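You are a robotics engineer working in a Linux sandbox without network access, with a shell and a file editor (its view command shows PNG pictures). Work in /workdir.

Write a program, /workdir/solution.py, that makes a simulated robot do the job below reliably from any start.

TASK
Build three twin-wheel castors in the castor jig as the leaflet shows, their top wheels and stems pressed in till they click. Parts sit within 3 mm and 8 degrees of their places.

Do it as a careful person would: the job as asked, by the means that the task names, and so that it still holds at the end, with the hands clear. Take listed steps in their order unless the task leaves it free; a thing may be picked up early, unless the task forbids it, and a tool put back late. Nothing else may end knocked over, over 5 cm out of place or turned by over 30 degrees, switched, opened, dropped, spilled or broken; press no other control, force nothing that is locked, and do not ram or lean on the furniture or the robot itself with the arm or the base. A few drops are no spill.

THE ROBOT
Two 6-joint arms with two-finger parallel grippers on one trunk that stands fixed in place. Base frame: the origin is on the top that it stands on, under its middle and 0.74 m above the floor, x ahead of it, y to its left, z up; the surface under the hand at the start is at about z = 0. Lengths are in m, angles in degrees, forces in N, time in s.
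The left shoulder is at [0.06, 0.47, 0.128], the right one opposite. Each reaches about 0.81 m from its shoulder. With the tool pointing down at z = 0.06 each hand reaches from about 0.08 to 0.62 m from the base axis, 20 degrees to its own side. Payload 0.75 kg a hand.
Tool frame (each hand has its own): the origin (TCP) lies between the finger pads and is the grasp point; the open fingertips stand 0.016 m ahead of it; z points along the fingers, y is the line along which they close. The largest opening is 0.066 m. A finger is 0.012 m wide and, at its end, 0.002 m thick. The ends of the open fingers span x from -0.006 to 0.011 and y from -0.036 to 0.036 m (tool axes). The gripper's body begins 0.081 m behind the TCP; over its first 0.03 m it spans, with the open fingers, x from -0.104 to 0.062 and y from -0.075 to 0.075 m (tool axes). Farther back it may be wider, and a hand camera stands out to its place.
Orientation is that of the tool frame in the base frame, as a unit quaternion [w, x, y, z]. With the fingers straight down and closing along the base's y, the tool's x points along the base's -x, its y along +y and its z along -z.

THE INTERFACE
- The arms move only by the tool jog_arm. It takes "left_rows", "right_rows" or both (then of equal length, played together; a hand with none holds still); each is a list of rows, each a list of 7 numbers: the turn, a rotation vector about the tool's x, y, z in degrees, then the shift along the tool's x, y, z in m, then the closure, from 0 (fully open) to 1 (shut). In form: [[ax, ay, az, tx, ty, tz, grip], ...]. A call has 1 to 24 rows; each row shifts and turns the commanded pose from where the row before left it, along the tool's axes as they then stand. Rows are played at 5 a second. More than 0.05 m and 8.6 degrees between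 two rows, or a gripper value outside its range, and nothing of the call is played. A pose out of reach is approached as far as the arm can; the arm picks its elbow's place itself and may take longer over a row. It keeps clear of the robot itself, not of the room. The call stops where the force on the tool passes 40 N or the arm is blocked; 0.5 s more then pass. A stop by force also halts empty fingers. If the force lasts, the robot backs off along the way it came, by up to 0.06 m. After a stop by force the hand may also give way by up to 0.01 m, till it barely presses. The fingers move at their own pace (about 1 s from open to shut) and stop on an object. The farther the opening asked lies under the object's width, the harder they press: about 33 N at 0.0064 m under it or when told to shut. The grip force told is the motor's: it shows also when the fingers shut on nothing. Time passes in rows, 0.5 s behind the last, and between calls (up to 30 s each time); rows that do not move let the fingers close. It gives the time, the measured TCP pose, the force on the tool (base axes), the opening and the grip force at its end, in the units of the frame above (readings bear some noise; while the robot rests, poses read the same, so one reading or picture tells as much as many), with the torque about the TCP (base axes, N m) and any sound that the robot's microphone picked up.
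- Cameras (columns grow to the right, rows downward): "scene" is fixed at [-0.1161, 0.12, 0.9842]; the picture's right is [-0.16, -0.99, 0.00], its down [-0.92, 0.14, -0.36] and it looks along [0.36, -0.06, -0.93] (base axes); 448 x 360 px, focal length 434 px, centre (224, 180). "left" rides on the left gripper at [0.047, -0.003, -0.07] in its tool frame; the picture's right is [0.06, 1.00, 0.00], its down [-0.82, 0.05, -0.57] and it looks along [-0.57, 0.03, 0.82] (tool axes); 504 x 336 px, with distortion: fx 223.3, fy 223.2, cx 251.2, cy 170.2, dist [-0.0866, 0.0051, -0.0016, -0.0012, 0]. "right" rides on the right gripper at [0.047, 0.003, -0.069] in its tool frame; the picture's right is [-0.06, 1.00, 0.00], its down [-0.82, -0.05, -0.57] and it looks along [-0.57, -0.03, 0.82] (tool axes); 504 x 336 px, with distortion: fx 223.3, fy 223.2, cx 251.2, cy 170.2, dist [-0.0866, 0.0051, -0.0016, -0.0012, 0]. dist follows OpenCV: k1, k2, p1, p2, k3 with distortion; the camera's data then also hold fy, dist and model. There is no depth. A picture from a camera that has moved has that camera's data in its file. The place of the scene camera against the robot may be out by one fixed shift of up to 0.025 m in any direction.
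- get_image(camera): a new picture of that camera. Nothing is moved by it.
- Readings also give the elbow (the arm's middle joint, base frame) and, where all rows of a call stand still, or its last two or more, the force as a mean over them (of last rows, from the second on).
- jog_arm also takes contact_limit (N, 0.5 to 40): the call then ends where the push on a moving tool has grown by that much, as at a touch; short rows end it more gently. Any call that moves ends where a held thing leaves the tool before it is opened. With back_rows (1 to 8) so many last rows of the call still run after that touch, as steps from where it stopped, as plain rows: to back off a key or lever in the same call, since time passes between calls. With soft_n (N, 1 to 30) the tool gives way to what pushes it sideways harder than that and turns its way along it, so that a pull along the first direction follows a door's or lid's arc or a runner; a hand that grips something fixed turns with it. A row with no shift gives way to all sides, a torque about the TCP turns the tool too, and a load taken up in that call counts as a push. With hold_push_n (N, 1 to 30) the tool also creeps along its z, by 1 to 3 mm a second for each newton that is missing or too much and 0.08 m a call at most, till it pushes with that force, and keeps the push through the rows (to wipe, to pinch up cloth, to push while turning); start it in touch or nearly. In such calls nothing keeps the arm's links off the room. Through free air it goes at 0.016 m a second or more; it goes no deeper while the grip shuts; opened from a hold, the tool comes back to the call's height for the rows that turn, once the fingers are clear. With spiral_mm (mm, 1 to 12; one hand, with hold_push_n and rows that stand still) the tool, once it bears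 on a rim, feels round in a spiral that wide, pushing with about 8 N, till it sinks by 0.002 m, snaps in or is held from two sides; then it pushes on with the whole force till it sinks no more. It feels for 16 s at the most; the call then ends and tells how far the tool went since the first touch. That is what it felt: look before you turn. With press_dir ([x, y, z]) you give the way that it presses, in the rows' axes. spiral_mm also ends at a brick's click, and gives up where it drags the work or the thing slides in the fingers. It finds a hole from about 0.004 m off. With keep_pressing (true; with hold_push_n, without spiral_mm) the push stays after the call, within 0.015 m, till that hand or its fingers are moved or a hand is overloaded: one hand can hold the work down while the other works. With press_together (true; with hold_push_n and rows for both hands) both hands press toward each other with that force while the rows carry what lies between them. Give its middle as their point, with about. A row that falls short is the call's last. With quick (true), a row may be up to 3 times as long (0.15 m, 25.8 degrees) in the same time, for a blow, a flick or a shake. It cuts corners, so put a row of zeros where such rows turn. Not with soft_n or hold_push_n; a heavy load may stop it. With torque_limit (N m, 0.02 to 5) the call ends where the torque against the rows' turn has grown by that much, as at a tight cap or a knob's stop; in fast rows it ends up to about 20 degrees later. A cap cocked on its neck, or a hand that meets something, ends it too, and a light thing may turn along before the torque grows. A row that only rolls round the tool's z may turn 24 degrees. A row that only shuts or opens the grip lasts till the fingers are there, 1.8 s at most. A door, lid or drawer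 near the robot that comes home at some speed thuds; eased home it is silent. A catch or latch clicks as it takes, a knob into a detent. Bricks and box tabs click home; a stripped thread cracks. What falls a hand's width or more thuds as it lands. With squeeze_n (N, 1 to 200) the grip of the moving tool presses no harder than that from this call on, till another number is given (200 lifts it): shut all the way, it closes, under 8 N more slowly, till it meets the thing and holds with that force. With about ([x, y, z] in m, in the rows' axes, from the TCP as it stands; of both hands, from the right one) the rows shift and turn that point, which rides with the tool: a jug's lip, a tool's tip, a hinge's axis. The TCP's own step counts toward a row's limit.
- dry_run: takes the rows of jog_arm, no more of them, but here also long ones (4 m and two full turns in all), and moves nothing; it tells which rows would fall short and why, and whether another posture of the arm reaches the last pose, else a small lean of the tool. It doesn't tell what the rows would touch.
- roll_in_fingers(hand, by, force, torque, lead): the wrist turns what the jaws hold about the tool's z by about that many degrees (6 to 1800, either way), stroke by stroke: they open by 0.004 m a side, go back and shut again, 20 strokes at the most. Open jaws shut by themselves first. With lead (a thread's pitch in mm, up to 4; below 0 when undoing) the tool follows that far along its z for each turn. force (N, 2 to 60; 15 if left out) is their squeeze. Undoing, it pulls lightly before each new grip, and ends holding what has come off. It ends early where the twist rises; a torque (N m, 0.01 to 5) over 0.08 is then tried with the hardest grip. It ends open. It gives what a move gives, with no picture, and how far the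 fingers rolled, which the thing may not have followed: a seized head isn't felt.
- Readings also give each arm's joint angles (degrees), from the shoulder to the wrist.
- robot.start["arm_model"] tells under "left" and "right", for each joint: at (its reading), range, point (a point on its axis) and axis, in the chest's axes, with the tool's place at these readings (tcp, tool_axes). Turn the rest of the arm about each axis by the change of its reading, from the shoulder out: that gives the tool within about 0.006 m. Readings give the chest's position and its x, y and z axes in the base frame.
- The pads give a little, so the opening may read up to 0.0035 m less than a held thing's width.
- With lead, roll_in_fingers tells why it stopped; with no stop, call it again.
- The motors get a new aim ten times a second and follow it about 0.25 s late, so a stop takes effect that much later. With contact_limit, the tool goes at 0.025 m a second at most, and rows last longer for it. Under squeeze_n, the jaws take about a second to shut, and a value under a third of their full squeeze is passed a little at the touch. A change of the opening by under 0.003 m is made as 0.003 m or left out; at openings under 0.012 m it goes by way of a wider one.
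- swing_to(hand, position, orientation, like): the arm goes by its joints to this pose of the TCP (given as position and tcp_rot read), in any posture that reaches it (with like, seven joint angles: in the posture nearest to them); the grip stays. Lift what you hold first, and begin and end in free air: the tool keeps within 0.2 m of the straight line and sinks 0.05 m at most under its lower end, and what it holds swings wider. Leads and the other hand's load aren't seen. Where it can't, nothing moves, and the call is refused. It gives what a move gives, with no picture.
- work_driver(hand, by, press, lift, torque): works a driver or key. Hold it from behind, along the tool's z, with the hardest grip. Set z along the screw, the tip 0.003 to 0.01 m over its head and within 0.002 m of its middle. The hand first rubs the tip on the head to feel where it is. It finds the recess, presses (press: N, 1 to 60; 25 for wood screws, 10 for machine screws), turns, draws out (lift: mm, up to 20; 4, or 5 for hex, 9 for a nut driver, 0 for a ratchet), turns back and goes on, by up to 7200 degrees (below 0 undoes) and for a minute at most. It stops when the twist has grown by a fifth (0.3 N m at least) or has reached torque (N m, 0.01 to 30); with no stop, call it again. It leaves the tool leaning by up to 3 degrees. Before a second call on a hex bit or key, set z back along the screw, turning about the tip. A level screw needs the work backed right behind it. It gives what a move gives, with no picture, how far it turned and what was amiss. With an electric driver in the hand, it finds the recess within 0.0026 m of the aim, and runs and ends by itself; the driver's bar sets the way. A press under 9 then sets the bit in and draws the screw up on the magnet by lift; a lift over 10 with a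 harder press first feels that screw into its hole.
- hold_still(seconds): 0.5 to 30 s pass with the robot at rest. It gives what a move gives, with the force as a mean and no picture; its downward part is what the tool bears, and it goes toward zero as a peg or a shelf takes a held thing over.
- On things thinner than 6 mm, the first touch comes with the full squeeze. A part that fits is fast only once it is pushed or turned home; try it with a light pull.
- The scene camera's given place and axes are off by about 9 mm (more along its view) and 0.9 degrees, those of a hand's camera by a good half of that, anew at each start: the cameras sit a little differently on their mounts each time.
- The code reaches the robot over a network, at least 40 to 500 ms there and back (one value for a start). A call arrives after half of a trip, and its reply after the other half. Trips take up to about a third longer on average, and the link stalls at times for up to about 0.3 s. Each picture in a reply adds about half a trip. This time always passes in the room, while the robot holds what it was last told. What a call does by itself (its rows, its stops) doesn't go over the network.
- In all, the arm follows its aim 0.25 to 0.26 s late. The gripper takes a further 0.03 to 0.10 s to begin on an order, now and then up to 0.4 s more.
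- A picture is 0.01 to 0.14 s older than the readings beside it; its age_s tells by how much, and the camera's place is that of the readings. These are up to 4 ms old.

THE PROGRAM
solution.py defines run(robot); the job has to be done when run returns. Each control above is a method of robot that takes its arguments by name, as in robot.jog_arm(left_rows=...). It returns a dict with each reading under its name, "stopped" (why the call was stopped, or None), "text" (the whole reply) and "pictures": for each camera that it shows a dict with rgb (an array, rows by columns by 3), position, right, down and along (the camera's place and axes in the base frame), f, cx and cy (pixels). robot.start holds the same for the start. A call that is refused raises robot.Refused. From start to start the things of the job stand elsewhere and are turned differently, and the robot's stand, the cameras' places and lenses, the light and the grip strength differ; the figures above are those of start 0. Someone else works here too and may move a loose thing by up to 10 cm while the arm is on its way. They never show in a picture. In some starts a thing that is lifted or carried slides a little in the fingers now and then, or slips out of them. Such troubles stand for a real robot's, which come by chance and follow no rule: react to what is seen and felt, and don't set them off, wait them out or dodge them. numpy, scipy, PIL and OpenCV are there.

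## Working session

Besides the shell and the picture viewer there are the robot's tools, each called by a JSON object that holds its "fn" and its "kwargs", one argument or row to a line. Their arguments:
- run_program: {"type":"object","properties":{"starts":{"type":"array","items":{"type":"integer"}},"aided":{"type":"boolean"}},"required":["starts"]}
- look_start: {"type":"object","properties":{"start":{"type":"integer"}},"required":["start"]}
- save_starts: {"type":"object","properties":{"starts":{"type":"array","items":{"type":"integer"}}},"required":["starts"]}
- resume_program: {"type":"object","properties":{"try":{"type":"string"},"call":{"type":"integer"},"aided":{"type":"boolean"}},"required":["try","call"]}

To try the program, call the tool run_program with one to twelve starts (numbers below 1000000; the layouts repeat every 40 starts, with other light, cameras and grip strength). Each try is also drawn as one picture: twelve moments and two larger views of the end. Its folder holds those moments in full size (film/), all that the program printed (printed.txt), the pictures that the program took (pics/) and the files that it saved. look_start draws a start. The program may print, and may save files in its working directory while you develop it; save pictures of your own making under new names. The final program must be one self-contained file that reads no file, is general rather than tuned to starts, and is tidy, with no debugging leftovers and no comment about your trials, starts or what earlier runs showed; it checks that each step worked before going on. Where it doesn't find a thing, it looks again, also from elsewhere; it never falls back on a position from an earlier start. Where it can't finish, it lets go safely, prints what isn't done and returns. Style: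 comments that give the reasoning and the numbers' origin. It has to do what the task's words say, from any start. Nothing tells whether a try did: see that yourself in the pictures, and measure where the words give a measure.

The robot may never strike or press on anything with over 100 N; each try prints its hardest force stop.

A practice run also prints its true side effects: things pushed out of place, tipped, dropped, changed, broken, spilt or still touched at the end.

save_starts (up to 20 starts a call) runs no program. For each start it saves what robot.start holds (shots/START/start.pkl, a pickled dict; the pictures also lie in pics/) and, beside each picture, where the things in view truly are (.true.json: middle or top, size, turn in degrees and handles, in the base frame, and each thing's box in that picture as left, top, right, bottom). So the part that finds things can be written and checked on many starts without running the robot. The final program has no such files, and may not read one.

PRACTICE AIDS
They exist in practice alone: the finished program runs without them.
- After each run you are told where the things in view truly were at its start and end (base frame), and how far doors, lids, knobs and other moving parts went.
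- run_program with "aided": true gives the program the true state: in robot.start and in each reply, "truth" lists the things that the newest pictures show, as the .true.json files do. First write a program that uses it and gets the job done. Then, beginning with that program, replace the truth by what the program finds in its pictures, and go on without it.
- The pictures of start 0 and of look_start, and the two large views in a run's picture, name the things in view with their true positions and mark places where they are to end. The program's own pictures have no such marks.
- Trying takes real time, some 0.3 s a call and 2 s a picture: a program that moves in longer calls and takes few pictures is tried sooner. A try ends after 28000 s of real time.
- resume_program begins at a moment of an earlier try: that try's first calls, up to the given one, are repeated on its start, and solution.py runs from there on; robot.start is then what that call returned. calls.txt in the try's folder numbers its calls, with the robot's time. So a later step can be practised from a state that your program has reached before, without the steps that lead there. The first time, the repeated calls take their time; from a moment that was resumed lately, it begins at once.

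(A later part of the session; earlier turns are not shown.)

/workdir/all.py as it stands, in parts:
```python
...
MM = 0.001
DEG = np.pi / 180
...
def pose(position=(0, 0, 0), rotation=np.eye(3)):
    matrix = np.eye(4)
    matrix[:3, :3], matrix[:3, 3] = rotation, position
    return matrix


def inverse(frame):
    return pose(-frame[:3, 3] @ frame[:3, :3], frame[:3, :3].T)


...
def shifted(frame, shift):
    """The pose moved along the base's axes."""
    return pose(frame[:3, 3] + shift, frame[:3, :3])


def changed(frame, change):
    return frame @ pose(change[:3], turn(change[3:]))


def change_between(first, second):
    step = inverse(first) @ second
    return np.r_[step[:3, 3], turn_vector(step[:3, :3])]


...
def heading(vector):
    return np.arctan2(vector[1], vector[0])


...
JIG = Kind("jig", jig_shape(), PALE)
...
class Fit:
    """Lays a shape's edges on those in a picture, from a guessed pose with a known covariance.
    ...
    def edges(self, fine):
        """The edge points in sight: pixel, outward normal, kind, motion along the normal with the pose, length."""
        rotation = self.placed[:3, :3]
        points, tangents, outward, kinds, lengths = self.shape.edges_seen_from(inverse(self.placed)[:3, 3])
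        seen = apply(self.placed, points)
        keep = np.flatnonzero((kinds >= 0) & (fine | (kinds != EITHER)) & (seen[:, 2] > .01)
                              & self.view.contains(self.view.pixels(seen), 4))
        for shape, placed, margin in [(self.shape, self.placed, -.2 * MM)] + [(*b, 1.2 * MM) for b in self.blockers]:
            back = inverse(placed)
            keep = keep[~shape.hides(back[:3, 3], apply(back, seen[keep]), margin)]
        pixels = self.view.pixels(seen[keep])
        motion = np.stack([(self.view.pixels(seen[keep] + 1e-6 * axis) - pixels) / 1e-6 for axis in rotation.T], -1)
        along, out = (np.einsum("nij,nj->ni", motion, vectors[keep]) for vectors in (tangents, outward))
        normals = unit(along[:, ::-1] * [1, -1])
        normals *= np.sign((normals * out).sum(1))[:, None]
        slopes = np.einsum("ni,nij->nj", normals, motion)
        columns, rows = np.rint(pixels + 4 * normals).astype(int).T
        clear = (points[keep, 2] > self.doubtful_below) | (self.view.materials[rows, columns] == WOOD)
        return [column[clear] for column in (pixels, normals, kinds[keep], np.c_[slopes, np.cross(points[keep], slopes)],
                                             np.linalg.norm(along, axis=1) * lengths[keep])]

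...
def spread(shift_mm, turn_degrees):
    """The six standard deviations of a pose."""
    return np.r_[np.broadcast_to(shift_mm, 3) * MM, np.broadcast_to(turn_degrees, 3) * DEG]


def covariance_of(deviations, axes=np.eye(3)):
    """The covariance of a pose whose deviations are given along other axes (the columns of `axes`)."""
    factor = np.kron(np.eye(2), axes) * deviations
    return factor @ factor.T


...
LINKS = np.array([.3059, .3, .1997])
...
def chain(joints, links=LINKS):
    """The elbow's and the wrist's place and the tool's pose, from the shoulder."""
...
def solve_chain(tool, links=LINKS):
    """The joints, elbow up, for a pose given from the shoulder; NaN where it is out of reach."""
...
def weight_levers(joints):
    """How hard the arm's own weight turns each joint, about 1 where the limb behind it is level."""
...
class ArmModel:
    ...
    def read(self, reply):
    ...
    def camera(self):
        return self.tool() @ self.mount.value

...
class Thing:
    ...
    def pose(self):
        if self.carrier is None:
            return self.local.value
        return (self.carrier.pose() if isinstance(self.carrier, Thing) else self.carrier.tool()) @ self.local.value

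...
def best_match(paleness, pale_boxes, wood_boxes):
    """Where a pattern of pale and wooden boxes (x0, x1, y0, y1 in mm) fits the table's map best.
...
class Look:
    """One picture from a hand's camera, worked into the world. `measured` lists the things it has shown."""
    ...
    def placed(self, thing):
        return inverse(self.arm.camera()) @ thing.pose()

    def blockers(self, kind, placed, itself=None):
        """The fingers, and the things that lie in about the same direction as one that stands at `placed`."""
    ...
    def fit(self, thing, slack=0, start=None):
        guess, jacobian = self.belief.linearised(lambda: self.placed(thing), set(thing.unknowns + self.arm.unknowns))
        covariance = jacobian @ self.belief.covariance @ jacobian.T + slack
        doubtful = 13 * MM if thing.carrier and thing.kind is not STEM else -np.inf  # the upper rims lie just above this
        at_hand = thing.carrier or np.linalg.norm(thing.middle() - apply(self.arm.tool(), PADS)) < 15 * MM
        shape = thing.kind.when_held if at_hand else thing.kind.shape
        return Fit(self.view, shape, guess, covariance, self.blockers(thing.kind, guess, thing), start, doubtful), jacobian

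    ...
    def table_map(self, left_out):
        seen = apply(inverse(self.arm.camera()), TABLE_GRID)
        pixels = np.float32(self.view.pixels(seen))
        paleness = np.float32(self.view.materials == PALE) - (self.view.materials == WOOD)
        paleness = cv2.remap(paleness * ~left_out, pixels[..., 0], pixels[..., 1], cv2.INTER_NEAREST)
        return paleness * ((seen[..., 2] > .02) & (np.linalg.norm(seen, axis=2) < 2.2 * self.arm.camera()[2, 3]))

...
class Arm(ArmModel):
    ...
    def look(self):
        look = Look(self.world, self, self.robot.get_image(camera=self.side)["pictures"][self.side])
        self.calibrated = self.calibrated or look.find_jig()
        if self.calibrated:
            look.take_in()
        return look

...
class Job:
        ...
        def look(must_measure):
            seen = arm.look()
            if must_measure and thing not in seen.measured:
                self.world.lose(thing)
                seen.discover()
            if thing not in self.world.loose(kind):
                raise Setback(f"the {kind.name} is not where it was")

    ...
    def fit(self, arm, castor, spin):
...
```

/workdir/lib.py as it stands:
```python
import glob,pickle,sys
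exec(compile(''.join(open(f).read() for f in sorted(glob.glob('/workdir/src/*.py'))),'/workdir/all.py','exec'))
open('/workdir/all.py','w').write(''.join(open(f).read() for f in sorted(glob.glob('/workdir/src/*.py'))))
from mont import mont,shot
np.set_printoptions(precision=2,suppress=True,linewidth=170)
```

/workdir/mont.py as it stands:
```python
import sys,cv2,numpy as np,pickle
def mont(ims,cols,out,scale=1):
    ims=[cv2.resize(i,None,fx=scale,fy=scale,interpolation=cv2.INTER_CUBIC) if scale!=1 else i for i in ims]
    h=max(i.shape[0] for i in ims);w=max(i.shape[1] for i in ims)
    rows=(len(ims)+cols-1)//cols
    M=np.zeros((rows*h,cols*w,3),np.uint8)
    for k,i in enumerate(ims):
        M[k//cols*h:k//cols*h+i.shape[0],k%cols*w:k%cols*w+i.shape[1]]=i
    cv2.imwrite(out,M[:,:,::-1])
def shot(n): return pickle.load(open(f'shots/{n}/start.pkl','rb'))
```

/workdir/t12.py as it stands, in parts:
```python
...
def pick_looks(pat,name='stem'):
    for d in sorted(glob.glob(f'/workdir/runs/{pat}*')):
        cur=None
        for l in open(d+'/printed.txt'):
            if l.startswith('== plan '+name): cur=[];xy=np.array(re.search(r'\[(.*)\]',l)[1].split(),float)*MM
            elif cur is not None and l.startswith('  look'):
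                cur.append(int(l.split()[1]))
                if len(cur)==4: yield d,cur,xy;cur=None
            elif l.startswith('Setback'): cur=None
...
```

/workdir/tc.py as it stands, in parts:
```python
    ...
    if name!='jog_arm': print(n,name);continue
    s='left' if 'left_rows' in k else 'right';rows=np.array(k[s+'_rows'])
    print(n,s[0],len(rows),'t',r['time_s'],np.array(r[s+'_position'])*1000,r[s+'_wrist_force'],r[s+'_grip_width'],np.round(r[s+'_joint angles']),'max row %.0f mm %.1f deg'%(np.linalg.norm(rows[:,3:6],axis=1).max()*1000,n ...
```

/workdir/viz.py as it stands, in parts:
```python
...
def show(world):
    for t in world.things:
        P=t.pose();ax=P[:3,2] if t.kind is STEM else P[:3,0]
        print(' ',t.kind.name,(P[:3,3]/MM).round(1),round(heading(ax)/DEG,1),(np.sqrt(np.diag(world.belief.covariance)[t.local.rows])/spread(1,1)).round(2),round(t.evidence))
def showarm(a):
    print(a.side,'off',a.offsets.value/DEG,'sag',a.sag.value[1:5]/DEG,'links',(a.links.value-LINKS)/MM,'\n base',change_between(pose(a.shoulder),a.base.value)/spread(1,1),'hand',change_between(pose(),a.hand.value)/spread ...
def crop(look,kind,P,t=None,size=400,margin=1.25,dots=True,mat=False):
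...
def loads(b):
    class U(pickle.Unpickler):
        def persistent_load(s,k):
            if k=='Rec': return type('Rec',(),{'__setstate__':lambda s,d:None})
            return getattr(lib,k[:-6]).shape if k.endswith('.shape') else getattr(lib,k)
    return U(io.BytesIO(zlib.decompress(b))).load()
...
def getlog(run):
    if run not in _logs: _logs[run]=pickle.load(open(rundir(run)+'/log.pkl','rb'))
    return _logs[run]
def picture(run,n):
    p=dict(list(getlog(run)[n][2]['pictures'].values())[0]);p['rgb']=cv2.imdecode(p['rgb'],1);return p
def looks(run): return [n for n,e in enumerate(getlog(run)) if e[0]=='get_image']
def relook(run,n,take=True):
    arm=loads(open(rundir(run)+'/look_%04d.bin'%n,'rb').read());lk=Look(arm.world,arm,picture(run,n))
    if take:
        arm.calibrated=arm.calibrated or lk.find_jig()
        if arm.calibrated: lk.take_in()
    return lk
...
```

```bash
cd /workdir && python viz.py 024_start18 34 315 -315 310 312 326; python -c "
from viz import *
m=getlog('024_start7')[0][2]['arm_model']['right'];print(m['range'])
lk=relook('024_start18',315);show(lk.world);showarm(lk.arm)
for n in looks('024_start18')[:9]:
    lk=relook('024_start18',n);print(n,[t.kind.name[:2] for t in lk.measured]);showarm(lk.arm)
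"
```

```text
[[-175.0, 175.0], [-104.0, 70.0], [0.0, 0.0], [2.0, 178.0], [-175.0, 175.0], [-105.0, 126.0], [-175.0, 175.0]]
  jig [315.  -96.4   0. ] 2.6 [0.96 0.98 0.   0.   0.   0.17] 0
  leaflet [485.9 -15.    0.8] 5.6 [1.47 1.57 0.76 0.2  0.99 0.33] 0
  axle wheel [316.8 -95.6  12.3] 2.5 [0.17 0.21 0.23 0.28 0.33 4.  ] 45
  axle wheel [311.  -15.5  12.1] 2.6 [0.17 0.36 0.24 0.27 0.27 2.82] 8
  top wheel [ 153.9 -280.7    0.1] 0.0 [ 1.23  1.08  0.15  0.15  0.15 15.  ] -6
  axle wheel [ 319.2 -185.2   12.2] 2.6 [0.08 0.14 0.17 0.21 0.2  2.  ] 27
  yoke [297.8 213.9  -0.2] -1.4 [1.2  1.08 0.2  0.21 0.21 0.38] 0
  yoke [399.5  43.5   0.9] 16.0 [0.99 1.13 0.27 0.24 0.27 0.55] 0
  stem [ 256.6 -315.6   21.4] 1.4 [0.26 1.05 1.53 1.11 0.26 0.26] 70
  top wheel [ 391.4 -384.8    0.2] -0.0 [ 1.47  1.57  0.29  0.27  0.27 20.42] -5
  top wheel [ 301.7 -518.1   -0. ] 0.0 [ 1.77  1.11  0.21  0.21  0.21 17.  ] -7
  bush [311.  -15.6  27. ] 2.6 [0.16 0.29 0.14 0.15 0.15 0.  ] 0
  bush [ 318.9 -186.6   27. ] 2.6 [0.3  0.64 0.21 0.21 0.21 2.  ] 0
  stem [ 257.9 -361.4   21.4] 2.6 [0.2  1.03 1.46 0.8  0.21 0.21] 3
  stem [ 260.5 -406.6   21.3] -176.3 [0.2  1.05 1.54 0.91 0.21 0.21] 43
  yoke [406.1 240.8  -0. ] 22.3 [1.29 1.39 0.2  0.21 0.2  0.99] 0
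  bush [318.  -97.6  66.9] 62.5 [0.39 0.18 0.71 0.63 1.28 1.46] 0
right off [ 2.54  0.58 -0.6  -2.36 -1.02  1.23] sag [-0.1   0.15 -0.11  0.1 ] links [-0.52  0.39 -0.01] 
 base [17.36 -7.24  1.56 -0.13 -0.21  0.1 ] hand [-0.2  -0.19  0.03 -0.1   0.26 -0.04] mount [ 47.98   4.87 -75.52]
6 ['ji', 'le', 'ax', 'ax', 'to', 'ax', 'yo', 'yo', 'st']
left off [ 0.09 -0.39 -0.19 -3.04  0.93 -0.78] sag [-0.08 -0.04 -0.   -0.  ] links [ 0.02 -0.   -0.03] 
 base [-0.01  0.16  0.47 -0.02  0.01  0.  ] hand [-0.01  0.01 -0.02  0.02  0.07 -0.01] mount [ 46.58  -1.22 -65.7 ]
8 ['ji', 'le', 'ax', 'to', 'ax', 'yo', 'st', 'to']
left off [ 0.98 -0.27 -0.15 -3.03  1.21  0.87] sag [-0.07 -0.03 -0.04  0.02] links [ 0.01 -0.   -0.01] 
 base [-1.26  0.2   0.54 -0.02 -0.01  0.04] hand [ 0.59 -0.65 -0.01  0.57  0.32  0.01] mount [ 46.57  -1.27 -65.68]
10 ['ax', 'ax', 'to', 'ax', 'yo']
left off [ 1.85 -0.44  0.03 -3.18  1.28  2.54] sag [-0.05  0.05 -0.21  0.11] links [ 0.01 -0.03  0.03] 
 base [-3.9  -1.34  0.44 -0.1   0.07  0.07] hand [-0.25 -0.62  0.01  0.39  0.14  0.03] mount [ 46.59  -1.42 -65.68]
14 ['ji', 'le', 'to', 'ax', 'yo', 'st', 'to', 'to', 'bu', 'bu', 'st', 'st']
right off [-0.51  0.22 -0.31 -2.1  -0.7  -3.39] sag [ 0.05 -0.07 -0.    0.  ] links [ 0.04  0.06 -0.04] 
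 base [ 1.54  0.64  0.41  0.    0.02 -0.02] hand [-0.06  0.04 -0.03 -0.01  0.02 -0.06] mount [ 47.95   4.71 -75.54]
16 ['ji', 'le', 'ax', 'ax', 'yo', 'yo', 'bu', 'bu', 'yo']
right off [-0.05  0.28 -0.41 -2.44 -0.7  -2.98] sag [ 0.07 -0.1  -0.02  0.01] links [ 0.06  0.08 -0.03] 
 base [ 2.7   0.94  0.51 -0.01  0.03 -0.  ] hand [-0.49 -0.48 -0.01 -0.03  0.26 -0.06] mount [ 47.93   4.76 -75.56]
18 ['ji', 'ax', 'ax', 'ax', 'yo', 'yo', 'st', 'to', 'bu', 'bu', 'st', 'st', 'yo']
right off [ 0.29  0.07 -0.41 -2.41 -0.76 -2.54] sag [ 0.04 -0.1  -0.1   0.07] links [-0.05  0.    0.01] 
 base [ 4.94  0.34 -0.56 -0.08 -0.05  0.01] hand [ 0.01 -1.14  0.03 -0.08  0.5  -0.1 ] mount [ 47.93   4.7  -75.6 ]
21 ['yo', 'st', 'to', 'to', 'bu', 'st', 'st']
right off [ 1.96  0.29 -0.92 -2.38 -0.72 -0.11] sag [ 0.37 -0.26  0.02  0.02] links [-0.85  0.34 -0.11] 
 base [12.85 -6.45  1.48 -0.28 -0.08  0.08] hand [-0.47 -0.16 -0.07 -0.08  0.32 -0.05] mount [ 47.98   4.84 -75.56]
23 ['ji', 'le', 'yo', 'to', 'to', 'bu']
right off [ 2.13  0.47 -1.05 -2.38 -0.69  0.12] sag [ 0.24 -0.32  0.01  0.06] links [-0.76  0.33 -0.11] 
 base [13.58 -7.12  1.5  -0.35 -0.08  0.08] hand [-0.44  0.01 -0.06 -0.1   0.27 -0.04] mount [ 47.98   4.86 -75.55]
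25 ['ji', 'ax', 'ax', 'bu', 'bu']
right off [ 2.32  0.34  0.25 -2.25 -1.3   0.44] sag [ 0.11 -0.39  0.03  0.02] links [-0.44  0.06 -0.26] 
 base [16.25 -7.19  3.93 -0.29 -0.25  0.09] hand [-0.49 -0.23 -0.17 -0.12  0.32 -0.03] mount [ 47.98   4.84 -75.57]
```

View /workdir/v/a.png

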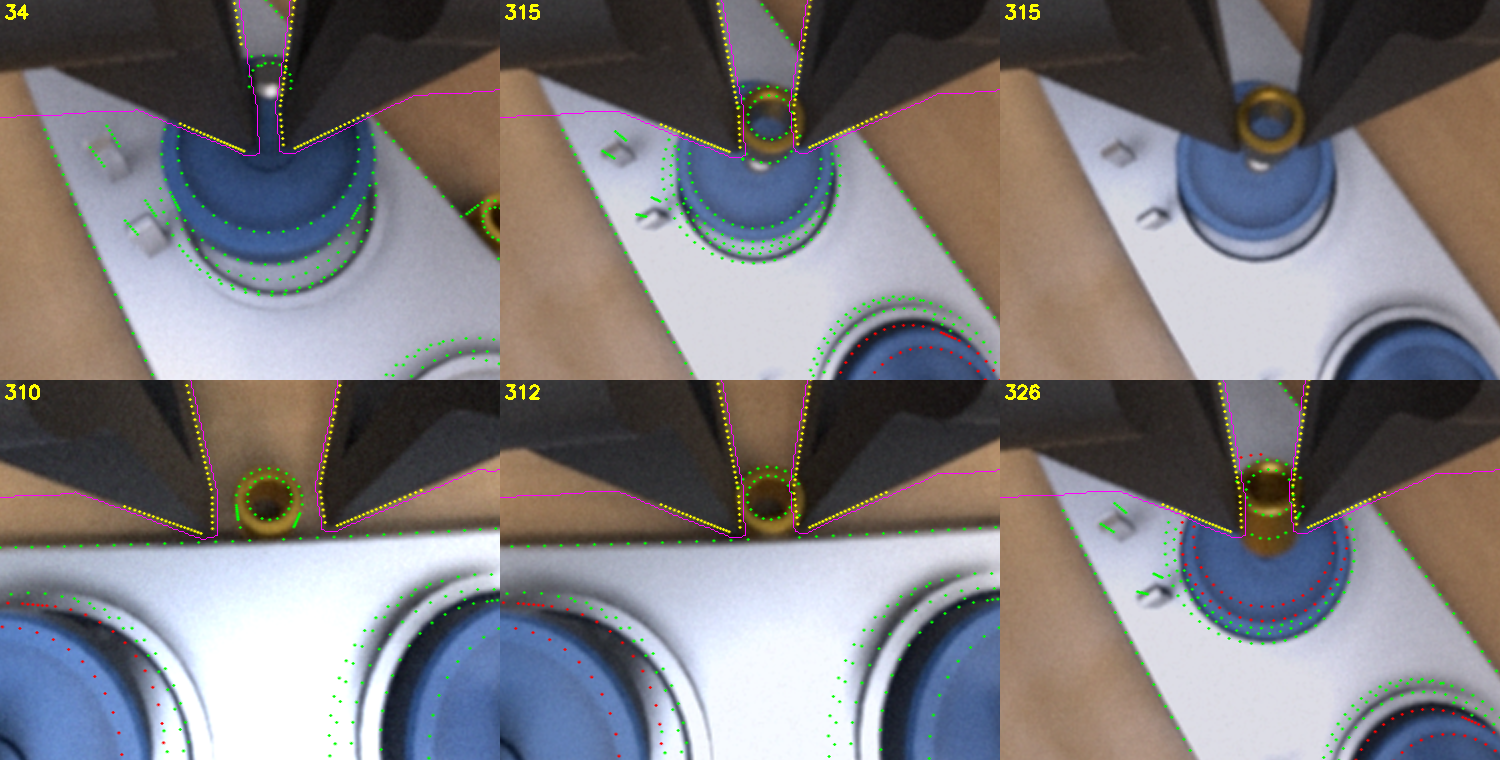

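```bash
cd /workdir && python viz.py 024_start18 f14 f16 f18 f21 f23 f25
```

```text
(no output)
```

View /workdir/v/a.png

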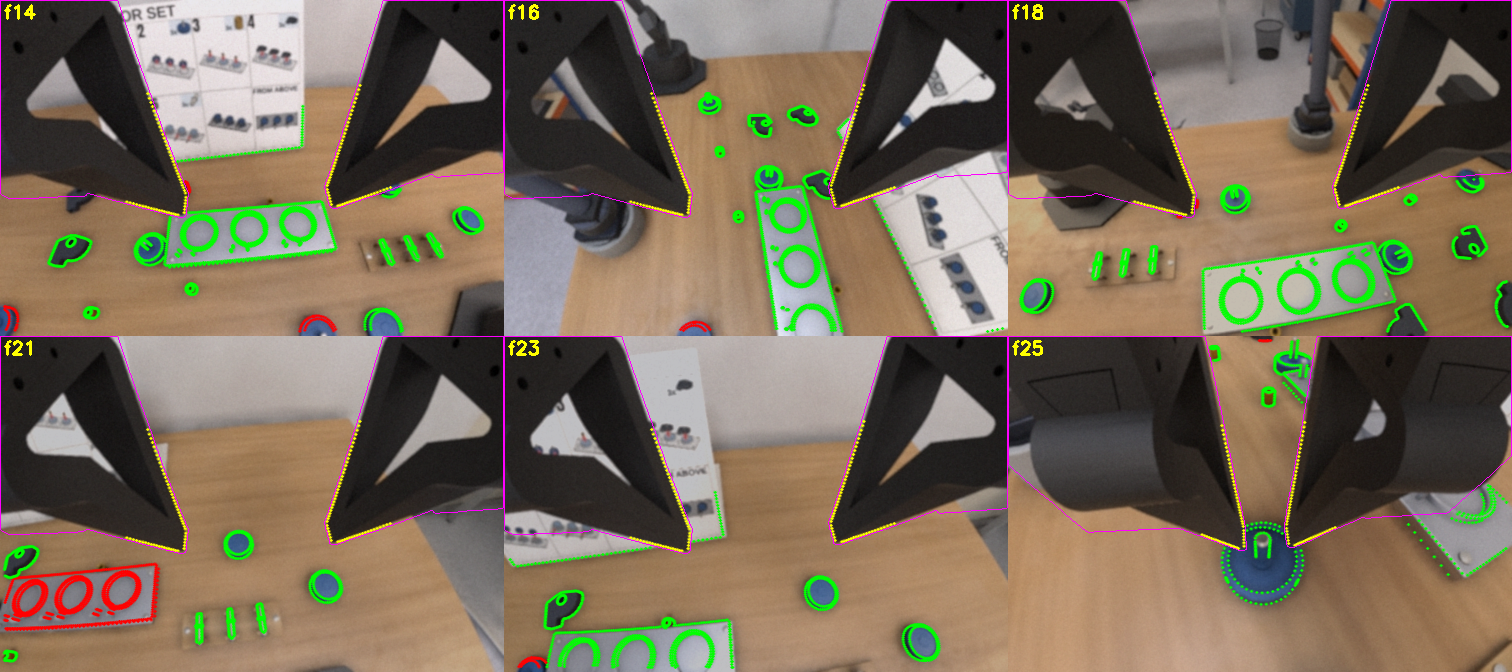

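```bash
cd /workdir && cat > c1.py <<'E'
# free fits of the jig in every look of every run -> measurements for calibration studies
from viz import *
from multiprocessing import Pool
def one(d):
    out=[];log=getlog(d)
    for n in looks(d):
        lk=relook(d,n)
        if lk.world.jig is None: continue
        j=lk.world.jig;P=lk.placed(j);bl=lk.blockers(JIG,P,j);cov=covariance_of(spread(3,1))
        fits=[Fit(lk.view,JIG.shape,P,cov,bl)]
        f=fits[0]
        if f.support<.8 or f.length<150: continue
        g=Fit(lk.view,JIG.shape,f.placed,covariance_of(spread(.7,.3)),bl)
        if g.length==0: continue
        # direction of each joint's last motion
        out.append(dict(n=n,side=lk.arm.side,joints=lk.arm.joints.copy(),placed=g.placed,info=g.information,sup=g.support,len=g.length,mount=lk.arm.mount.value.copy(),held=lk.arm.held.kind.name if lk.arm.held else None,cmd=solve_chain(shifted(lk.arm.command,-lk.arm.shoulder))))
    st=[t['centre'] for t in log[0][2]['truth'] if 'stem' in t['name']]
    return d,out,np.mean(st,0)
if __name__=='__main__':
    ds=sorted(glob.glob('/workdir/runs/023*')+glob.glob('/workdir/runs/024*'))
    r=Pool(2).map(one,ds,1);pickle.dump(r,open('c1.pkl','wb'))
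    for d,o,s in r: print(d[-11:],len(o),s*1000)
E
OMP_NUM_THREADS=1 timeout 570 python c1.py
```

```text
/023_start1 56 [ 187.   -210.33   21.  ]
023_start10 51 [ 237.   -260.67   21.  ]
/023_start4 67 [ 237.   -160.67   21.  ]
/023_start5 59 [ 237.   -260.67   21.  ]
/023_start8 53 [ 187.   -310.33   21.  ]
/023_start9 54 [ 137.   -260.33   21.  ]
024_start11 60 [ 237.   -160.33   21.  ]
024_start12 60 [ 187.   -310.33   21.  ]
024_start13 60 [ 237.   -260.67   21.  ]
024_start14 75 [ 187.   -160.33   21.  ]
024_start15 60 [ 237.   -260.67   21.  ]
024_start16 65 [ 237.   -260.67   21.  ]
024_start18 112 [ 237.   -360.67   21.  ]
024_start19 24 [ 237.   -260.67   21.  ]
024_start20 97 [ 237.   -210.67   21.  ]
024_start21 56 [ 237.   -360.67   21.  ]
/024_start3 61 [ 237.   -260.67   21.  ]
/024_start7 55 [ 187.   -310.33   21.  ]
```

```bash
cd /workdir && cat > c2.py <<'E'
from lib import *
from scipy.optimize import least_squares
from multiprocessing import Pool
R=pickle.load(open('c1.pkl','rb'))
def tool(p,q,side,extra=None):
    sh=np.array([.06,.47 if side=='left' else -.47,.128])
    return changed(changed(pose(sh),p[15:21])@chain(q+p[:6]+p[6:12]*weight_levers(q)+(p[27:33]*(q-Q0*[1 if side=='left' else -1,1,1,1,1,1]) if len(p)>27 else 0),LINKS+p[12:15])[2],p[21:27])
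Q0=np.array([-55,-50,90,0,60,0])*DEG
def solve(job):
    (d,out,st),side,prior=job
    jig=pose([round((st[0]+.068)/.005)*.005,round((st[1]+.2605)/.05)*.05,0])
    o=[m for m in out if m['side']==side][:40]
    if len(o)<12: return None
    W=[]
    for m in o:   # residual in the tool's axes
        A=m['mount']@m['placed'];J=np.stack([change_between(pose(),A@inverse(changed(pose(),e*1e-6))@inverse(A))/1e-6 for e in np.eye(6)],1)
        C=J@np.linalg.inv(m['info']+np.linalg.inv(covariance_of(spread(20,5))))@J.T
        m['C']=C;m['T']=jig@inverse(A);W.append(np.linalg.inv(np.linalg.cholesky(C+covariance_of(spread(.4,.12)))))
    def raw(x): return np.array([change_between(tool(x*prior,m['joints'],side),m['T']) for m in o])
    def res(x): return np.r_[np.einsum('nij,nj->ni',W,raw(x)).ravel(),x]
    s=least_squares(res,np.zeros(len(prior)),loss='soft_l1',f_scale=2,max_nfev=25)
    return d[-7:],side,s.x*prior,(np.einsum('nij,nj->ni',W,raw(s.x))**2).sum(1),raw(s.x),o
base=np.r_[np.array([5,5,5,5,5,5])*DEG,np.ones(6)*1*DEG,np.ones(3)*.7*MM,spread(3,.2),spread(.6,.4)]
if __name__=='__main__':
    rs=[r for r in Pool(2).map(solve,[(r,s,base) for r in R for s in('left','right')],1) if r]
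    for d,s,p,chi,raw,o in rs: print(d,s[0],(p[:6]/DEG).round(1),(p[7:11]/DEG).round(1),(p[15:18]/MM).round(1),'chi med %.1f max %.0f n>20: %d/%d'%(np.median(chi),chi.max(),(chi>20).sum(),len(chi)))
    P=np.array([r[2] for r in rs]);u=np.r_[np.ones(12)*DEG,np.ones(3)*MM,spread(1,1),spread(1,1)]
    print(P.mean(0)/u);print(P.std(0)/u)
    pickle.dump(rs,open('c2.pkl','wb'))
E
OMP_NUM_THREADS=1 timeout 570 python c2.py
```

```text
_start1 l [ 0.2 -0.1  0.2 -0.5  1.2  1.9] [ 0.1 -0.2 -0.2  0.3] [ 4.5  0.5 -0.2] chi med 1.8 max 9 n>20: 0/38
_start1 r [ 0.5 -0.  -0.1 -1.5 -0.9 -0.5] [-0.  -0.   0.1 -0. ] [-2.6  1.   1. ] chi med 0.8 max 4 n>20: 0/18
start10 l [ 0.5 -0.   0.1 -1.6 -1.5 -0.4] [ 0.1  0.3  0.1 -0.5] [-2.5  1.5 -0. ] chi med 2.7 max 23 n>20: 1/27
start10 r [ 0.6 -0.  -0.2 -1.7 -0.8  2.8] [-0.   0.2 -0.5 -0.2] [-3.4  0.6 -0.1] chi med 1.5 max 6 n>20: 0/24
_start4 l [-0.5  0.3 -0.5  1.3  1.   0.7] [-0.1  0.6 -0.5 -0.2] [ 4.7 -0.8  1.5] chi med 3.5 max 160 n>20: 2/40
_start5 l [ 0.  -0.1 -0.3  0.1  0.4  0.6] [ 0.2  0.1 -0.7 -0.2] [-0.7 -0.3 -0.9] chi med 2.6 max 157 n>20: 2/27
_start5 r [ 0.4 -0.4  0.5 -1.3 -2.2 -2.3] [ 0.2  0.2  0.  -0.1] [-4.6  1.7  0.1] chi med 1.9 max 88 n>20: 1/32
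_start8 l [ 0.2 -0.3 -0.3  0.1  3.8  2.7] [ 0.   0.7 -1.  -0.6] [12.2 -2.7  0.7] chi med 4.7 max 11 n>20: 0/16
_start8 r [ 0.4 -0.4  0.3 -1.  -1.   0.3] [ 0.2 -0.2  0.   0.1] [-2.5  1.  -0.2] chi med 2.4 max 160 n>20: 1/37
_start9 l [-0.8  0.5  0.   2.8 -1.  -1.7] [ 0.  -0.1 -0.6 -0. ] [-3.2 -1.5  1.6] chi med 1.8 max 8 n>20: 0/32
_start9 r [ 0.7  0.2 -0.3 -2.2  0.6 -0.4] [ 0.1 -0.3 -0.2  0.4] [-1.3  0.8  0.1] chi med 1.5 max 56 n>20: 2/22
start11 l [-0.2  0.1  0.2  0.8  1.6 -3.4] [ 0.1 -0.4 -0.3  0.3] [ 4.6 -1.2 -0.8] chi med 1.4 max 27 n>20: 1/40
start12 l [-0.1  0.1  0.3  0.3 -0.1  2.2] [ 0.  -0.2 -0.3  0. ] [ 0.8 -0.5  1.5] chi med 2.1 max 290 n>20: 1/27
start12 r [-1.4 -0.1  0.4  4.5 -0.1 -1.8] [ 0.1 -0.2  0.2  0.3] [ 0.1 -3.4  0.9] chi med 1.5 max 20 n>20: 0/33
start13 l [ 0.8  0.4  0.2 -2.2 -0.2 -1.3] [-0.  -0.5  0.6  0.1] [-1.9  1.4  1.9] chi med 3.1 max 520 n>20: 1/33
start13 r [ 0.2 -0.5  0.9 -0.2  1.2 -1.1] [ 0.3  0.  -0.1 -0. ] [7.8 0.8 1.1] chi med 2.2 max 8 n>20: 0/27
start14 l [-0.7  0.3 -0.1  2.   1.3 -4. ] [-0.   0.2 -0.3 -0.3] [ 5.3 -1.2  0.3] chi med 1.6 max 13 n>20: 0/40
start14 r [ 0.3  0.2 -0.4 -1.5  1.5 -2.3] [ 0.1  0.3 -0.1 -0.3] [3.3 1.1 1.3] chi med 1.1 max 5 n>20: 0/17
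start15 l [ 0.2  0.2  0.4 -0.7  0.9  2.1] [ 0.  -0.7 -0.2  0.6] [ 2.4  0.1 -0.3] chi med 1.8 max 33 n>20: 1/36
start15 r [-0.2 -0.  -0.3  0.4 -1.1  2.9] [ 0.1 -0.  -0.4 -0.3] [-6.4 -0.7 -0.8] chi med 2.2 max 12 n>20: 0/24
start16 l [ 0.2 -0.1 -0.  -0.6  1.  -2.1] [ 0.1  0.2 -0.3 -0.2] [ 3.6  0.8 -1. ] chi med 2.9 max 16 n>20: 0/35
start16 r [-0.4 -0.3  0.5  1.3  0.4 -1.6] [ 0.2  0.  -0.2 -0.2] [ 3.8 -0.2  0.4] chi med 2.0 max 19 n>20: 0/30
start18 l [ 0.7 -0.7 -0.2 -2.6  1.4  6. ] [ 0.3 -0.   0.2 -0. ] [3.5 3.2 0.2] chi med 0.5 max 5 n>20: 0/15
start18 r [ 0.7 -0.4  0.5 -2.6 -1.5  1.9] [ 0.3 -0.3  0.6 -0.6] [-3.8 -0.3  1. ] chi med 12.2 max 47 n>20: 15/40
start19 l [ 0.8 -0.6  1.  -2.5  2.   0.8] [ 0.2 -0.5 -0.5  0.2] [ 7.2  2.3 -0.3] chi med 1.6 max 7 n>20: 0/19
start20 l [ 0.1  0.  -0.7 -0.3  0.8 -3.5] [ 0.1  0.  -0.6  0.1] [-1.6  0.8 -0.2] chi med 1.7 max 21 n>20: 1/40
start20 r [ 0.  -0.2 -1.5 -0.3  0.7  0.5] [ 0.1  0.7  0.2 -0.2] [-2.3 -0.  -1.1] chi med 0.8 max 4 n>20: 0/17
start21 l [ 0.1  0.9 -1.3  0.7  4.1 -1.1] [-0.2  0.3 -0.5 -0. ] [7.4 0.2 1.6] chi med 1.0 max 9 n>20: 0/13
start21 r [-0.5 -0.1  0.7  1.3  2.   0.9] [-0.  -0.3 -0.2  0.1] [ 8.9 -0.1  0.7] chi med 1.2 max 7 n>20: 0/40
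_start3 l [ 0.7 -0.3  0.4 -2.4 -1.5  0.9] [ 0.  -0.2 -0.   0. ] [-4.8  1.1 -0.9] chi med 2.1 max 15 n>20: 0/25
_start3 r [-0.4  0.3 -0.3  1.3  2.  -4.4] [-0.  -0.2  0.   0.4] [ 4.6 -2.1 -0.6] chi med 3.1 max 22 n>20: 1/36
_start7 l [-1.1  0.2 -0.   3.7  0.3  0.2] [ 0.2 -0.1 -0.9  0.3] [ 0.1 -2.6 -0.6] chi med 2.5 max 10 n>20: 0/24
_start7 r [-1.  -0.3  0.5  3.3  1.  -1. ] [ 0.2 -0.3 -0.4 -0.1] [ 4.1 -1.8  0.9] chi med 1.6 max 34 n>20: 1/31
[ 0.03 -0.04  0.01 -0.05  0.53 -0.17  0.    0.09 -0.03 -0.22 -0.03 -0.   -0.21  0.29  0.04  1.43 -0.01  0.26 -0.01  0.01  0.    0.11  0.13  0.03  0.03  0.19 -0.  ]
[0.58 0.33 0.53 1.85 1.42 2.25 0.   0.11 0.33 0.37 0.27 0.   0.3  0.45 0.16 4.5  1.46 0.86 0.11 0.21 0.   0.16 0.2  0.12 0.17 0.12 0.01]
```

```bash
cd /workdir && cat > c3.py <<'E'
from c2 import *
r=[r for r in R if 'start18' in r[0]][0]
for pr in (base,np.r_[base[:21],spread(5,3)]):
    d,s,p,chi,raw,o=solve((r,'right',pr))
    print((p[:6]/DEG).round(1),(p[7:11]/DEG).round(1),(p[15:18]/MM).round(1),p[21:]/spread(1,1),np.median(chi))
for c,e,m in list(zip(chi,raw,o))[:28]: print(m['n'],(m['joints']/DEG).round(),round(c),(e/spread(1,1)).round(1),'sup %.2f len %.0f'%(m['sup'],m['len']))
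E
python c3.py
```

```text
[ 0.7 -0.4  0.5 -2.6 -1.5  1.9] [ 0.3 -0.3  0.6 -0.6] [-3.8 -0.3  1. ] [-0.13  0.43  0.43 -0.22  0.59  0.01] 12.189497291262866
[ 0.7 -0.9  0.5 -2.5 -1.6  1.4] [ 0.5  0.   0.9 -0.1] [-3.2 -0.2  3.8] [-0.64  0.68  4.22 -0.19  0.71  0.5 ] 12.081948339019448
14 [ 68. -68.  50.  -0. 109.  68.] 7 [-2.8  2.4 -2.1  0.7  0.6  0.1] sup 0.95 len 410
16 [ 63. -68.  50.   2. 109. -25.] 16 [-3.6 -4.  -3.  -1.2  0.2  0.1] sup 0.93 len 337
21 [  21. -107.   91.    2.  107.   24.] 25 [-1.7  5.3 -8.9  1.1  1.   0.3] sup 0.97 len 371
23 [ 32. -79.  65.   2. 106.  34.] 26 [ 3.1  7.8 -5.7  1.3 -0.2  0.1] sup 0.99 len 251
25 [ 73. -81. 114.   3.  59.  -1.] 49 [-4.8 -2.1  2.2  0.4  0.8  0.6] sup 0.89 len 217
34 [ 56. -56.  79.   3.  67.  -6.] 24 [ 2.  -0.9 -0.  -0.1 -0.2 -0. ] sup 1.00 len 350
45 [ 55. -55.  79.   3.  66.  -6.] 22 [ 1.9 -0.8  0.2 -0.2 -0.1 -0. ] sup 1.00 len 343
54 [ 55. -54.  77.   3.  69.  -6.] 22 [ 1.8 -0.9 -0.1 -0.3  0.1 -0.1] sup 1.00 len 356
65 [ 55. -54.  77.   3.  70.  -6.] 25 [ 1.9 -1.1  0.1 -0.3 -0.  -0.1] sup 1.00 len 368
74 [ 55. -53.  76.   3.  70.  -6.] 11 [ 1.4 -0.5  0.  -0.1 -0.1 -0.1] sup 1.00 len 370
85 [ 55. -53.  76.   3.  70.  -6.] 22 [ 1.9 -0.8  0.2 -0.2 -0.  -0. ] sup 1.00 len 367
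97 [ 55. -56.  74.   3.  75.  -6.] 9 [ 1.1 -0.8  0.3 -0.2  0.1  0. ] sup 1.00 len 375
218 [ 66. -36.  44.   4.  73.  -7.] 13 [-1.1  1.4  0.9  0.4  0.4  0.3] sup 1.00 len 289
222 [ 66. -34.  46.   4.  68.  -8.] 16 [-0.8  0.9  0.3 -0.1  0.4  0.4] sup 0.98 len 365
226 [ 66. -34.  46.   4.  69.  -8.] 13 [-0.8  1.2  0.6  0.1  0.4  0.2] sup 0.98 len 377
229 [ 48. -72. 104.   2.  50.   2.] 21 [-0.6  1.9  0.   0.4  0.3  0.2] sup 1.00 len 337
240 [ 48. -75. 103.   3.  54.   2.] 27 [-0.7  2.6 -0.1  0.4  0.2  0.3] sup 0.99 len 378
242 [ 70. -49.  65.   2.  74.  -3.] 24 [-1.7  0.7  1.3  0.4 -0.4  0.2] sup 0.97 len 254
245 [ 70. -44.  68.   2.  67.  -3.] 11 [-0.8  0.6 -0.7 -0.4 -0.2 -0.3] sup 1.00 len 185
247 [ 70. -44.  68.   2.  67.  -3.] 12 [ 1.4  0.2 -1.7 -0.1 -0.  -0.2] sup 1.00 len 174
250 [ 48. -69.  95.   2.  64.   2.] 33 [-2.2  2.3 -0.5  0.4  0.6  0.2] sup 1.00 len 361
271 [ 48. -69.  94.   2.  68.   1.] 34 [-1.7  2.4 -0.7  0.4  0.2  0.2] sup 1.00 len 407
307 [ 43. -52.  71.  11.  80.  41.] 12 [-0.8  0.2  1.6 -0.1  0.3 -0.2] sup 0.98 len 525
310 [ 43. -47.  74.  11.  73.  37.] 25 [-0.2 -0.9  0.4 -0.7 -0.1 -0.3] sup 1.00 len 581
312 [ 43. -47.  74.  11.  74.  38.] 12 [-0.5 -0.7  0.9 -0.2  0.1 -0.2] sup 0.95 len 581
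315 [ 56. -48.  61.   1.  90.  -5.] 1 [-0.1  0.2 -0.6  0.2  0.1  0.1] sup 1.00 len 378
326 [ 56. -47.  62.   1.  89.  -5.] 1 [ 0.  -0.5 -0.2 -0.   0.1 -0.1] sup 1.00 len 387
338 [ 56. -45.  59.   1.  91.  -5.] 1 [ 0.3  0.1 -0.2  0.2 -0.3 -0. ] sup 1.00 len 396
```

```bash
cd /workdir && cat > c4.py <<'E'
from c2 import *
from viz import *
import c2
class FakeRobot:
    def __init__(s,d): s.d=d;s.start=getlog(d)[0][2]
    def get_image(s,camera): return {'pictures':{camera:picture(s.d,s.n)}}
def replay(d,last,verbose=True):
    r=FakeRobot(d);job=Job(r);log=getlog(d);out=[]
    for n in range(1,last+1):
        name,k,rep=log[n];r.n=n
        if name=='get_image':
            a=job.arms[k['camera']=='right'];s=None
            if a.calibrated:
                lk=Look.__new__(Look);fl=a.finger_looks;a.finger_looks=9;lk.__init__(job.world,a,picture(d,n));a.finger_looks=fl
                f,j=lk.fit(job.world.jig);s=(f.support,f.length,f.surprise)
            lk=a.look();out.append((n,s))
            if verbose: print(n,s and np.round(s,2),[t.kind.name[:2] for t in lk.measured],'jig',job.world.jig.pose()[:2,3]/MM,round(heading(job.world.jig.pose()[:3,0])/DEG,2),a.offsets.value/DEG)
        else:
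            job.arms[(k.get('hand') or ('left' if 'left_rows' in k else 'right'))=='right'].read(rep)
    return job,out
if __name__=='__main__':
    r=[r for r in R if 'start18' in r[0]][0]
    o=[m for m in r[1] if m['side']=='right'][:5]
    d,s,p,chi,raw,o=solve(((r[0],o*3,r[2]),'right',base));print((p[:6]/DEG).round(1),(p[7:11]/DEG).round(1),(p[15:18]/MM).round(1),p[21:]/spread(1,1),chi[:5])
    replay(r[0],25)
E
python c4.py
```

```text
[ 0.8  1.  -0.2 -2.1 -0.1  2.2] [-0.7 -0.7  0.1 -0.5] [-0.9  2.6 -0.4] [ 0.23 -0.26  0.03 -0.09  0.12  0.01] [2.19 1.15 3.85 6.11 4.39]
6 None ['ji', 'le', 'ax', 'ax', 'to', 'ax', 'yo', 'yo', 'st'] jig [318.18 -97.77] 6.05 [ 0.09 -0.39 -0.19 -3.04  0.93 -0.78]
8 [  0.91 321.07   4.56] ['ji', 'le', 'ax', 'to', 'ax', 'yo', 'st', 'to'] jig [317.28 -97.1 ] 5.39 [ 0.98 -0.27 -0.15 -3.03  1.21  0.87]
10 [  0.34 440.75   1.17] ['ax', 'ax', 'to', 'ax', 'yo'] jig [317.86 -96.78] 4.71 [ 1.85 -0.44  0.03 -3.18  1.28  2.54]
14 None ['ji', 'le', 'to', 'ax', 'yo', 'st', 'to', 'to', 'bu', 'bu', 'st', 'st'] jig [316.93 -97.3 ] 4.56 [-0.51  0.22 -0.31 -2.1  -0.7  -3.39]
16 [  0.94 339.09   1.58] ['ji', 'le', 'ax', 'ax', 'yo', 'yo', 'bu', 'bu', 'yo'] jig [316.74 -97.64] 4.43 [-0.05  0.28 -0.41 -2.44 -0.7  -2.98]
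18 [  0.62 450.49   7.55] ['ji', 'ax', 'ax', 'ax', 'yo', 'yo', 'st', 'to', 'bu', 'bu', 'st', 'st', 'yo'] jig [316.84 -97.96] 4.39 [ 0.29  0.07 -0.41 -2.41 -0.76 -2.54]
21 [  0.17 381.66   4.67] ['yo', 'st', 'to', 'to', 'bu', 'st', 'st'] jig [315.07 -97.14] 3.67 [ 1.96  0.29 -0.92 -2.38 -0.72 -0.11]
23 [  0.81 257.46   9.86] ['ji', 'le', 'yo', 'to', 'to', 'bu'] jig [314.96 -96.97] 3.49 [ 2.13  0.47 -1.05 -2.38 -0.69  0.12]
25 [  0.94 197.37  22.02] ['ji', 'ax', 'ax', 'bu', 'bu'] jig [313.97 -96.83] 3.36 [ 2.32  0.34  0.25 -2.25 -1.3   0.44]
```

```bash
cd /workdir && cat > c5.py <<'E'
from viz import *
for d in sorted(glob.glob('/workdir/runs/023*')+glob.glob('/workdir/runs/024*')):
    ns=looks(d);o=[]
    for n in (ns[1],ns[7],ns[20],ns[-1]):
        a=loads(open(d+'/look_%04d.bin'%n,'rb').read());o.append(heading(a.world.jig.pose()[:3,0])/DEG)
    print(d[-11:],np.round(o,1),open(d+'/printed.txt').read().count('miss'))
for d,n in (('024_start18',34),('024_start18',310),('024_start21',38),('024_start12',76),('024_start15',108)):
    n=min(looks(d),key=lambda m:abs(m-n));lk=relook(d,n);j=lk.world.jig;P=lk.placed(j);bl=lk.blockers(JIG,P,j);o=[]
    for y in np.arange(-4.5,4.6,1.5):
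        f=Fit(lk.view,JIG.shape,P@pose(Y*y*MM),covariance_of(spread(1,.3)),bl);o.append('%.1f:%.1f'%(change_between(P,f.placed)[1]/MM,f.detail))
    print(d,n,o)
E
python c5.py
```

```text
/023_start1 [1.6 1.3 1.2 1.1] 0
023_start10 [-1.7 -1.2 -1.  -0.7] 2
/023_start4 [0.8 0.6 0.6 0.7] 0
/023_start5 [-0.2  0.2  0.2  0.4] 0
/023_start8 [0.9 1.1 1.  1.1] 0
/023_start9 [-4.1 -2.9 -2.2 -2. ] 0
024_start11 [-1.6 -0.6 -0.5 -0.6] 2
024_start12 [1.7 1.4 1.3 1.2] 3
024_start13 [-2.1 -1.2 -1.2 -1.2] 2
024_start14 [-5.1 -4.2 -4.  -3.6] 3
024_start15 [3.4 2.5 2.2 2.1] 9
024_start16 [-2.4 -1.4 -1.1 -1. ] 0
024_start18 [6.  3.7 3.  2.5] 76
024_start19 [0.4 0.6 0.4 0.5] 1
024_start20 [-3.8 -2.8 -2.5 -2.4] 1
024_start21 [-1.3 -0.5 -0.5 -0.5] 0
/024_start3 [-0.2 -0.1 -0.3 -0.3] 1
/024_start7 [0.7 0.7 0.6 0.7] 1
024_start18 34 ['-4.3:13.0', '-3.8:7.4', '-1.4:10.1', '-0.2:8.4', '1.1:6.5', '2.6:4.4', '4.4:4.1']
024_start18 310 ['-4.3:31.0', '-3.4:19.3', '-1.9:11.9', '-1.0:17.9', '2.0:8.8', '3.0:8.0', '3.9:6.8']
024_start21 36 ['-3.2:5.4', '-2.4:7.3', '-0.0:10.8', '0.2:11.4', '0.4:11.3', '2.6:7.7', '3.4:8.2']
024_start12 76 ['-4.5:0.0', '-3.0:0.0', '-1.5:0.0', '0.0:0.0', '1.5:0.0', '3.0:0.0', '4.5:0.0']
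024_start15 105 ['-4.1:17.0', '-3.5:18.7', '-0.5:28.1', '-0.4:28.4', '1.2:8.8', '3.1:12.4', '3.8:10.1']
```

```bash
cd /workdir && cat > c6.py <<'E'
from c4 import *
def sight(self):
    score, frame = best_match(self.table_map(self.behind_fingers), [(-47, 37, -135, 135)],
                                  [(-75, -55, -140, 140), (45, 65, -140, 140), (-50, 40, -170, -148), (-50, 40, 148, 170)])
    P=inverse(self.arm.camera()) @ frame
    for dev in (spread(15,5),spread(3,2)):
        fit=Fit(self.view,JIG.shape,P,covariance_of(dev),self.fingers);P=fit.placed
    return score,fit
RS={(r[0],r[1]):r[2] for r in pickle.load(open('c2.pkl','rb'))}
def one(r):
    d,_,st=r;jig=pose([round((st[0]+.068)/.005)*.005,round((st[1]+.2605)/.05)*.05,0])
    rb=FakeRobot(d);job=Job(rb);log=getlog(d);o=[]
    for n in range(1,looks(d)[5]+1):
        name,k,rep=log[n]
        if name=='get_image':
            a=job.arms[k['camera']=='right'];lk=Look(job.world,a,picture(d,n));sc,f=sight(lk);p=RS.get((d[-7:],a.side))
            e=change_between(jig,tool(p,a.joints,a.side)@a.mount.value@f.placed) if p is not None else np.zeros(6)
            o.append('%.1f %.2f %2.0f %.1f'%(sc,f.support,np.linalg.norm(e[:3])/MM,np.linalg.norm(e[3:])/DEG))
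        else: job.arms[(k.get('hand') or ('left' if 'left_rows' in k else 'right'))=='right'].read(rep)
    return d[-7:]+' '+' | '.join(o)
if __name__=='__main__':
    for l in Pool(2).map(one,R,1): print(l)
E
OMP_NUM_THREADS=1 python c6.py
```

```text
_start1 2.0 1.00  1 0.1 | 1.8 1.00  5 0.7 | 2.0 0.57  3 3.3 | 2.0 1.00  1 0.4 | 2.0 1.00  2 0.2 | 2.0 0.88 13 2.9
start10 1.8 0.94  2 1.1 | 1.9 1.00  2 1.0 | 1.7 0.46  7 1.8 | 1.8 0.96  1 0.8 | 1.9 1.00  3 0.6 | 1.9 0.84  6 3.5
_start4 1.9 0.98  1 1.9 | 1.6 0.99  6 1.1 | 2.0 0.22  2 3.4 | 1.7 0.99  0 0.0 | 2.0 0.99  0 0.0 | 2.0 0.89  0 0.0
_start5 1.7 0.88  2 0.8 | 1.8 0.91  2 0.5 | 1.8 0.39  4 0.9 | 1.7 0.92  1 1.4 | 1.8 0.96  2 1.4 | 1.8 0.74  5 1.6
_start8 1.8 0.98  3 1.2 | 1.7 0.86  6 1.2 | 1.6 0.76 11 2.7 | 1.9 1.00  1 0.5 | 1.8 1.00  1 0.8 | 1.9 0.77  7 4.3
_start9 1.5 1.00  1 0.8 | 1.8 0.96  1 0.4 | 1.3 0.79  7 3.7 | 1.7 1.00  1 0.6 | 1.9 0.99  4 0.9 | 1.7 1.00  5 1.2
start11 2.0 0.93  1 0.9 | 1.6 1.00  2 1.5 | 2.0 0.36  2 1.6 | 1.8 0.97  0 0.0 | 1.8 1.00  0 0.0 | 1.9 0.95  0 0.0
start12 2.0 0.99  3 0.4 | 2.0 0.93  3 0.8 | 1.9 0.84 11 2.1 | 1.9 1.00  2 0.6 | 1.7 0.97  3 0.7 | 2.0 0.65  1 4.7
start13 1.9 0.95  2 0.7 | 2.0 1.00  1 0.8 | 2.0 0.67  4 1.6 | 1.9 0.98  1 1.0 | 1.9 1.00  2 0.8 | 2.0 0.87  2 2.8
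start14 2.0 1.00  1 0.5 | 1.5 0.98  1 1.6 | 1.9 0.37  3 4.9 | 1.9 1.00  3 0.7 | 1.8 1.00  1 0.7 | 1.8 0.80  8 3.2
start15 1.7 0.90  3 0.8 | 2.0 0.98  1 0.9 | 1.9 0.69  1 1.7 | 1.9 0.99  0 1.1 | 2.0 1.00  2 1.4 | 1.9 0.80  6 1.7
start16 1.9 0.91  2 0.6 | 2.0 1.00  1 1.2 | 1.9 0.64  5 1.3 | 1.9 0.99  1 0.7 | 2.0 1.00  1 0.6 | 2.0 0.76  5 2.4
start18 1.4 0.81  5 1.2 | 1.8 0.91  4 1.0 | 1.8 0.74  8 1.4 | 1.8 0.96  1 1.6 | 1.5 0.61 57 4.1 | 1.8 0.46  7 1.4
start19 1.6 0.93  1 1.4 | 1.8 0.92  2 1.0 | 1.7 0.24  3 1.7 | 1.7 0.95  0 0.0 | 1.8 0.95  0 0.0 | 1.8 0.44  0 0.0
start20 1.9 0.94  1 0.4 | 1.8 1.00  0 0.6 | 2.0 0.48  2 3.0 | 1.8 0.94  1 0.4 | 1.9 1.00  2 0.4 | 1.9 0.78  3 1.4
start21 1.6 0.94  1 0.6 | 1.5 0.38 32 6.4 | 1.5 0.26 23 7.3 | 1.8 0.99  1 1.2 | 1.4 0.99  0 0.1 | 1.9 0.19  3 4.4
_start3 1.9 0.87  1 0.7 | 2.0 0.99  2 1.2 | 2.0 0.71  7 2.3 | 1.8 0.82  3 1.0 | 2.0 1.00  1 0.7 | 2.0 0.68  5 2.3
_start7 2.0 0.97  1 0.5 | 1.9 0.96  4 1.9 | 1.7 0.37 20 9.1 | 2.0 1.00  1 0.2 | 1.8 1.00  1 0.7 | 2.0 0.88  8 3.8
```

```bash
cd /workdir && cat > c7.py <<'E'
from c6 import *
ims=[]
for r in (R[2],R[9],R[0]):
  d,_,st=r;jig=pose([round((st[0]+.068)/.005)*.005,round((st[1]+.2605)/.05)*.05,0])
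  for n in (looks(d)[0],looks(d)[2]):
    lk=relook(d,n);a=lk.arm;P=inverse(tool(RS[d[-7:],'left'],a.joints,'left')@a.mount.value)@jig
    ims.append(crop(lk,JIG,P,lk.world.jig,750,1.0)[220:530])
mont(ims,2,'v/a.png')
E
python c7.py
```

```text
(no output)
```

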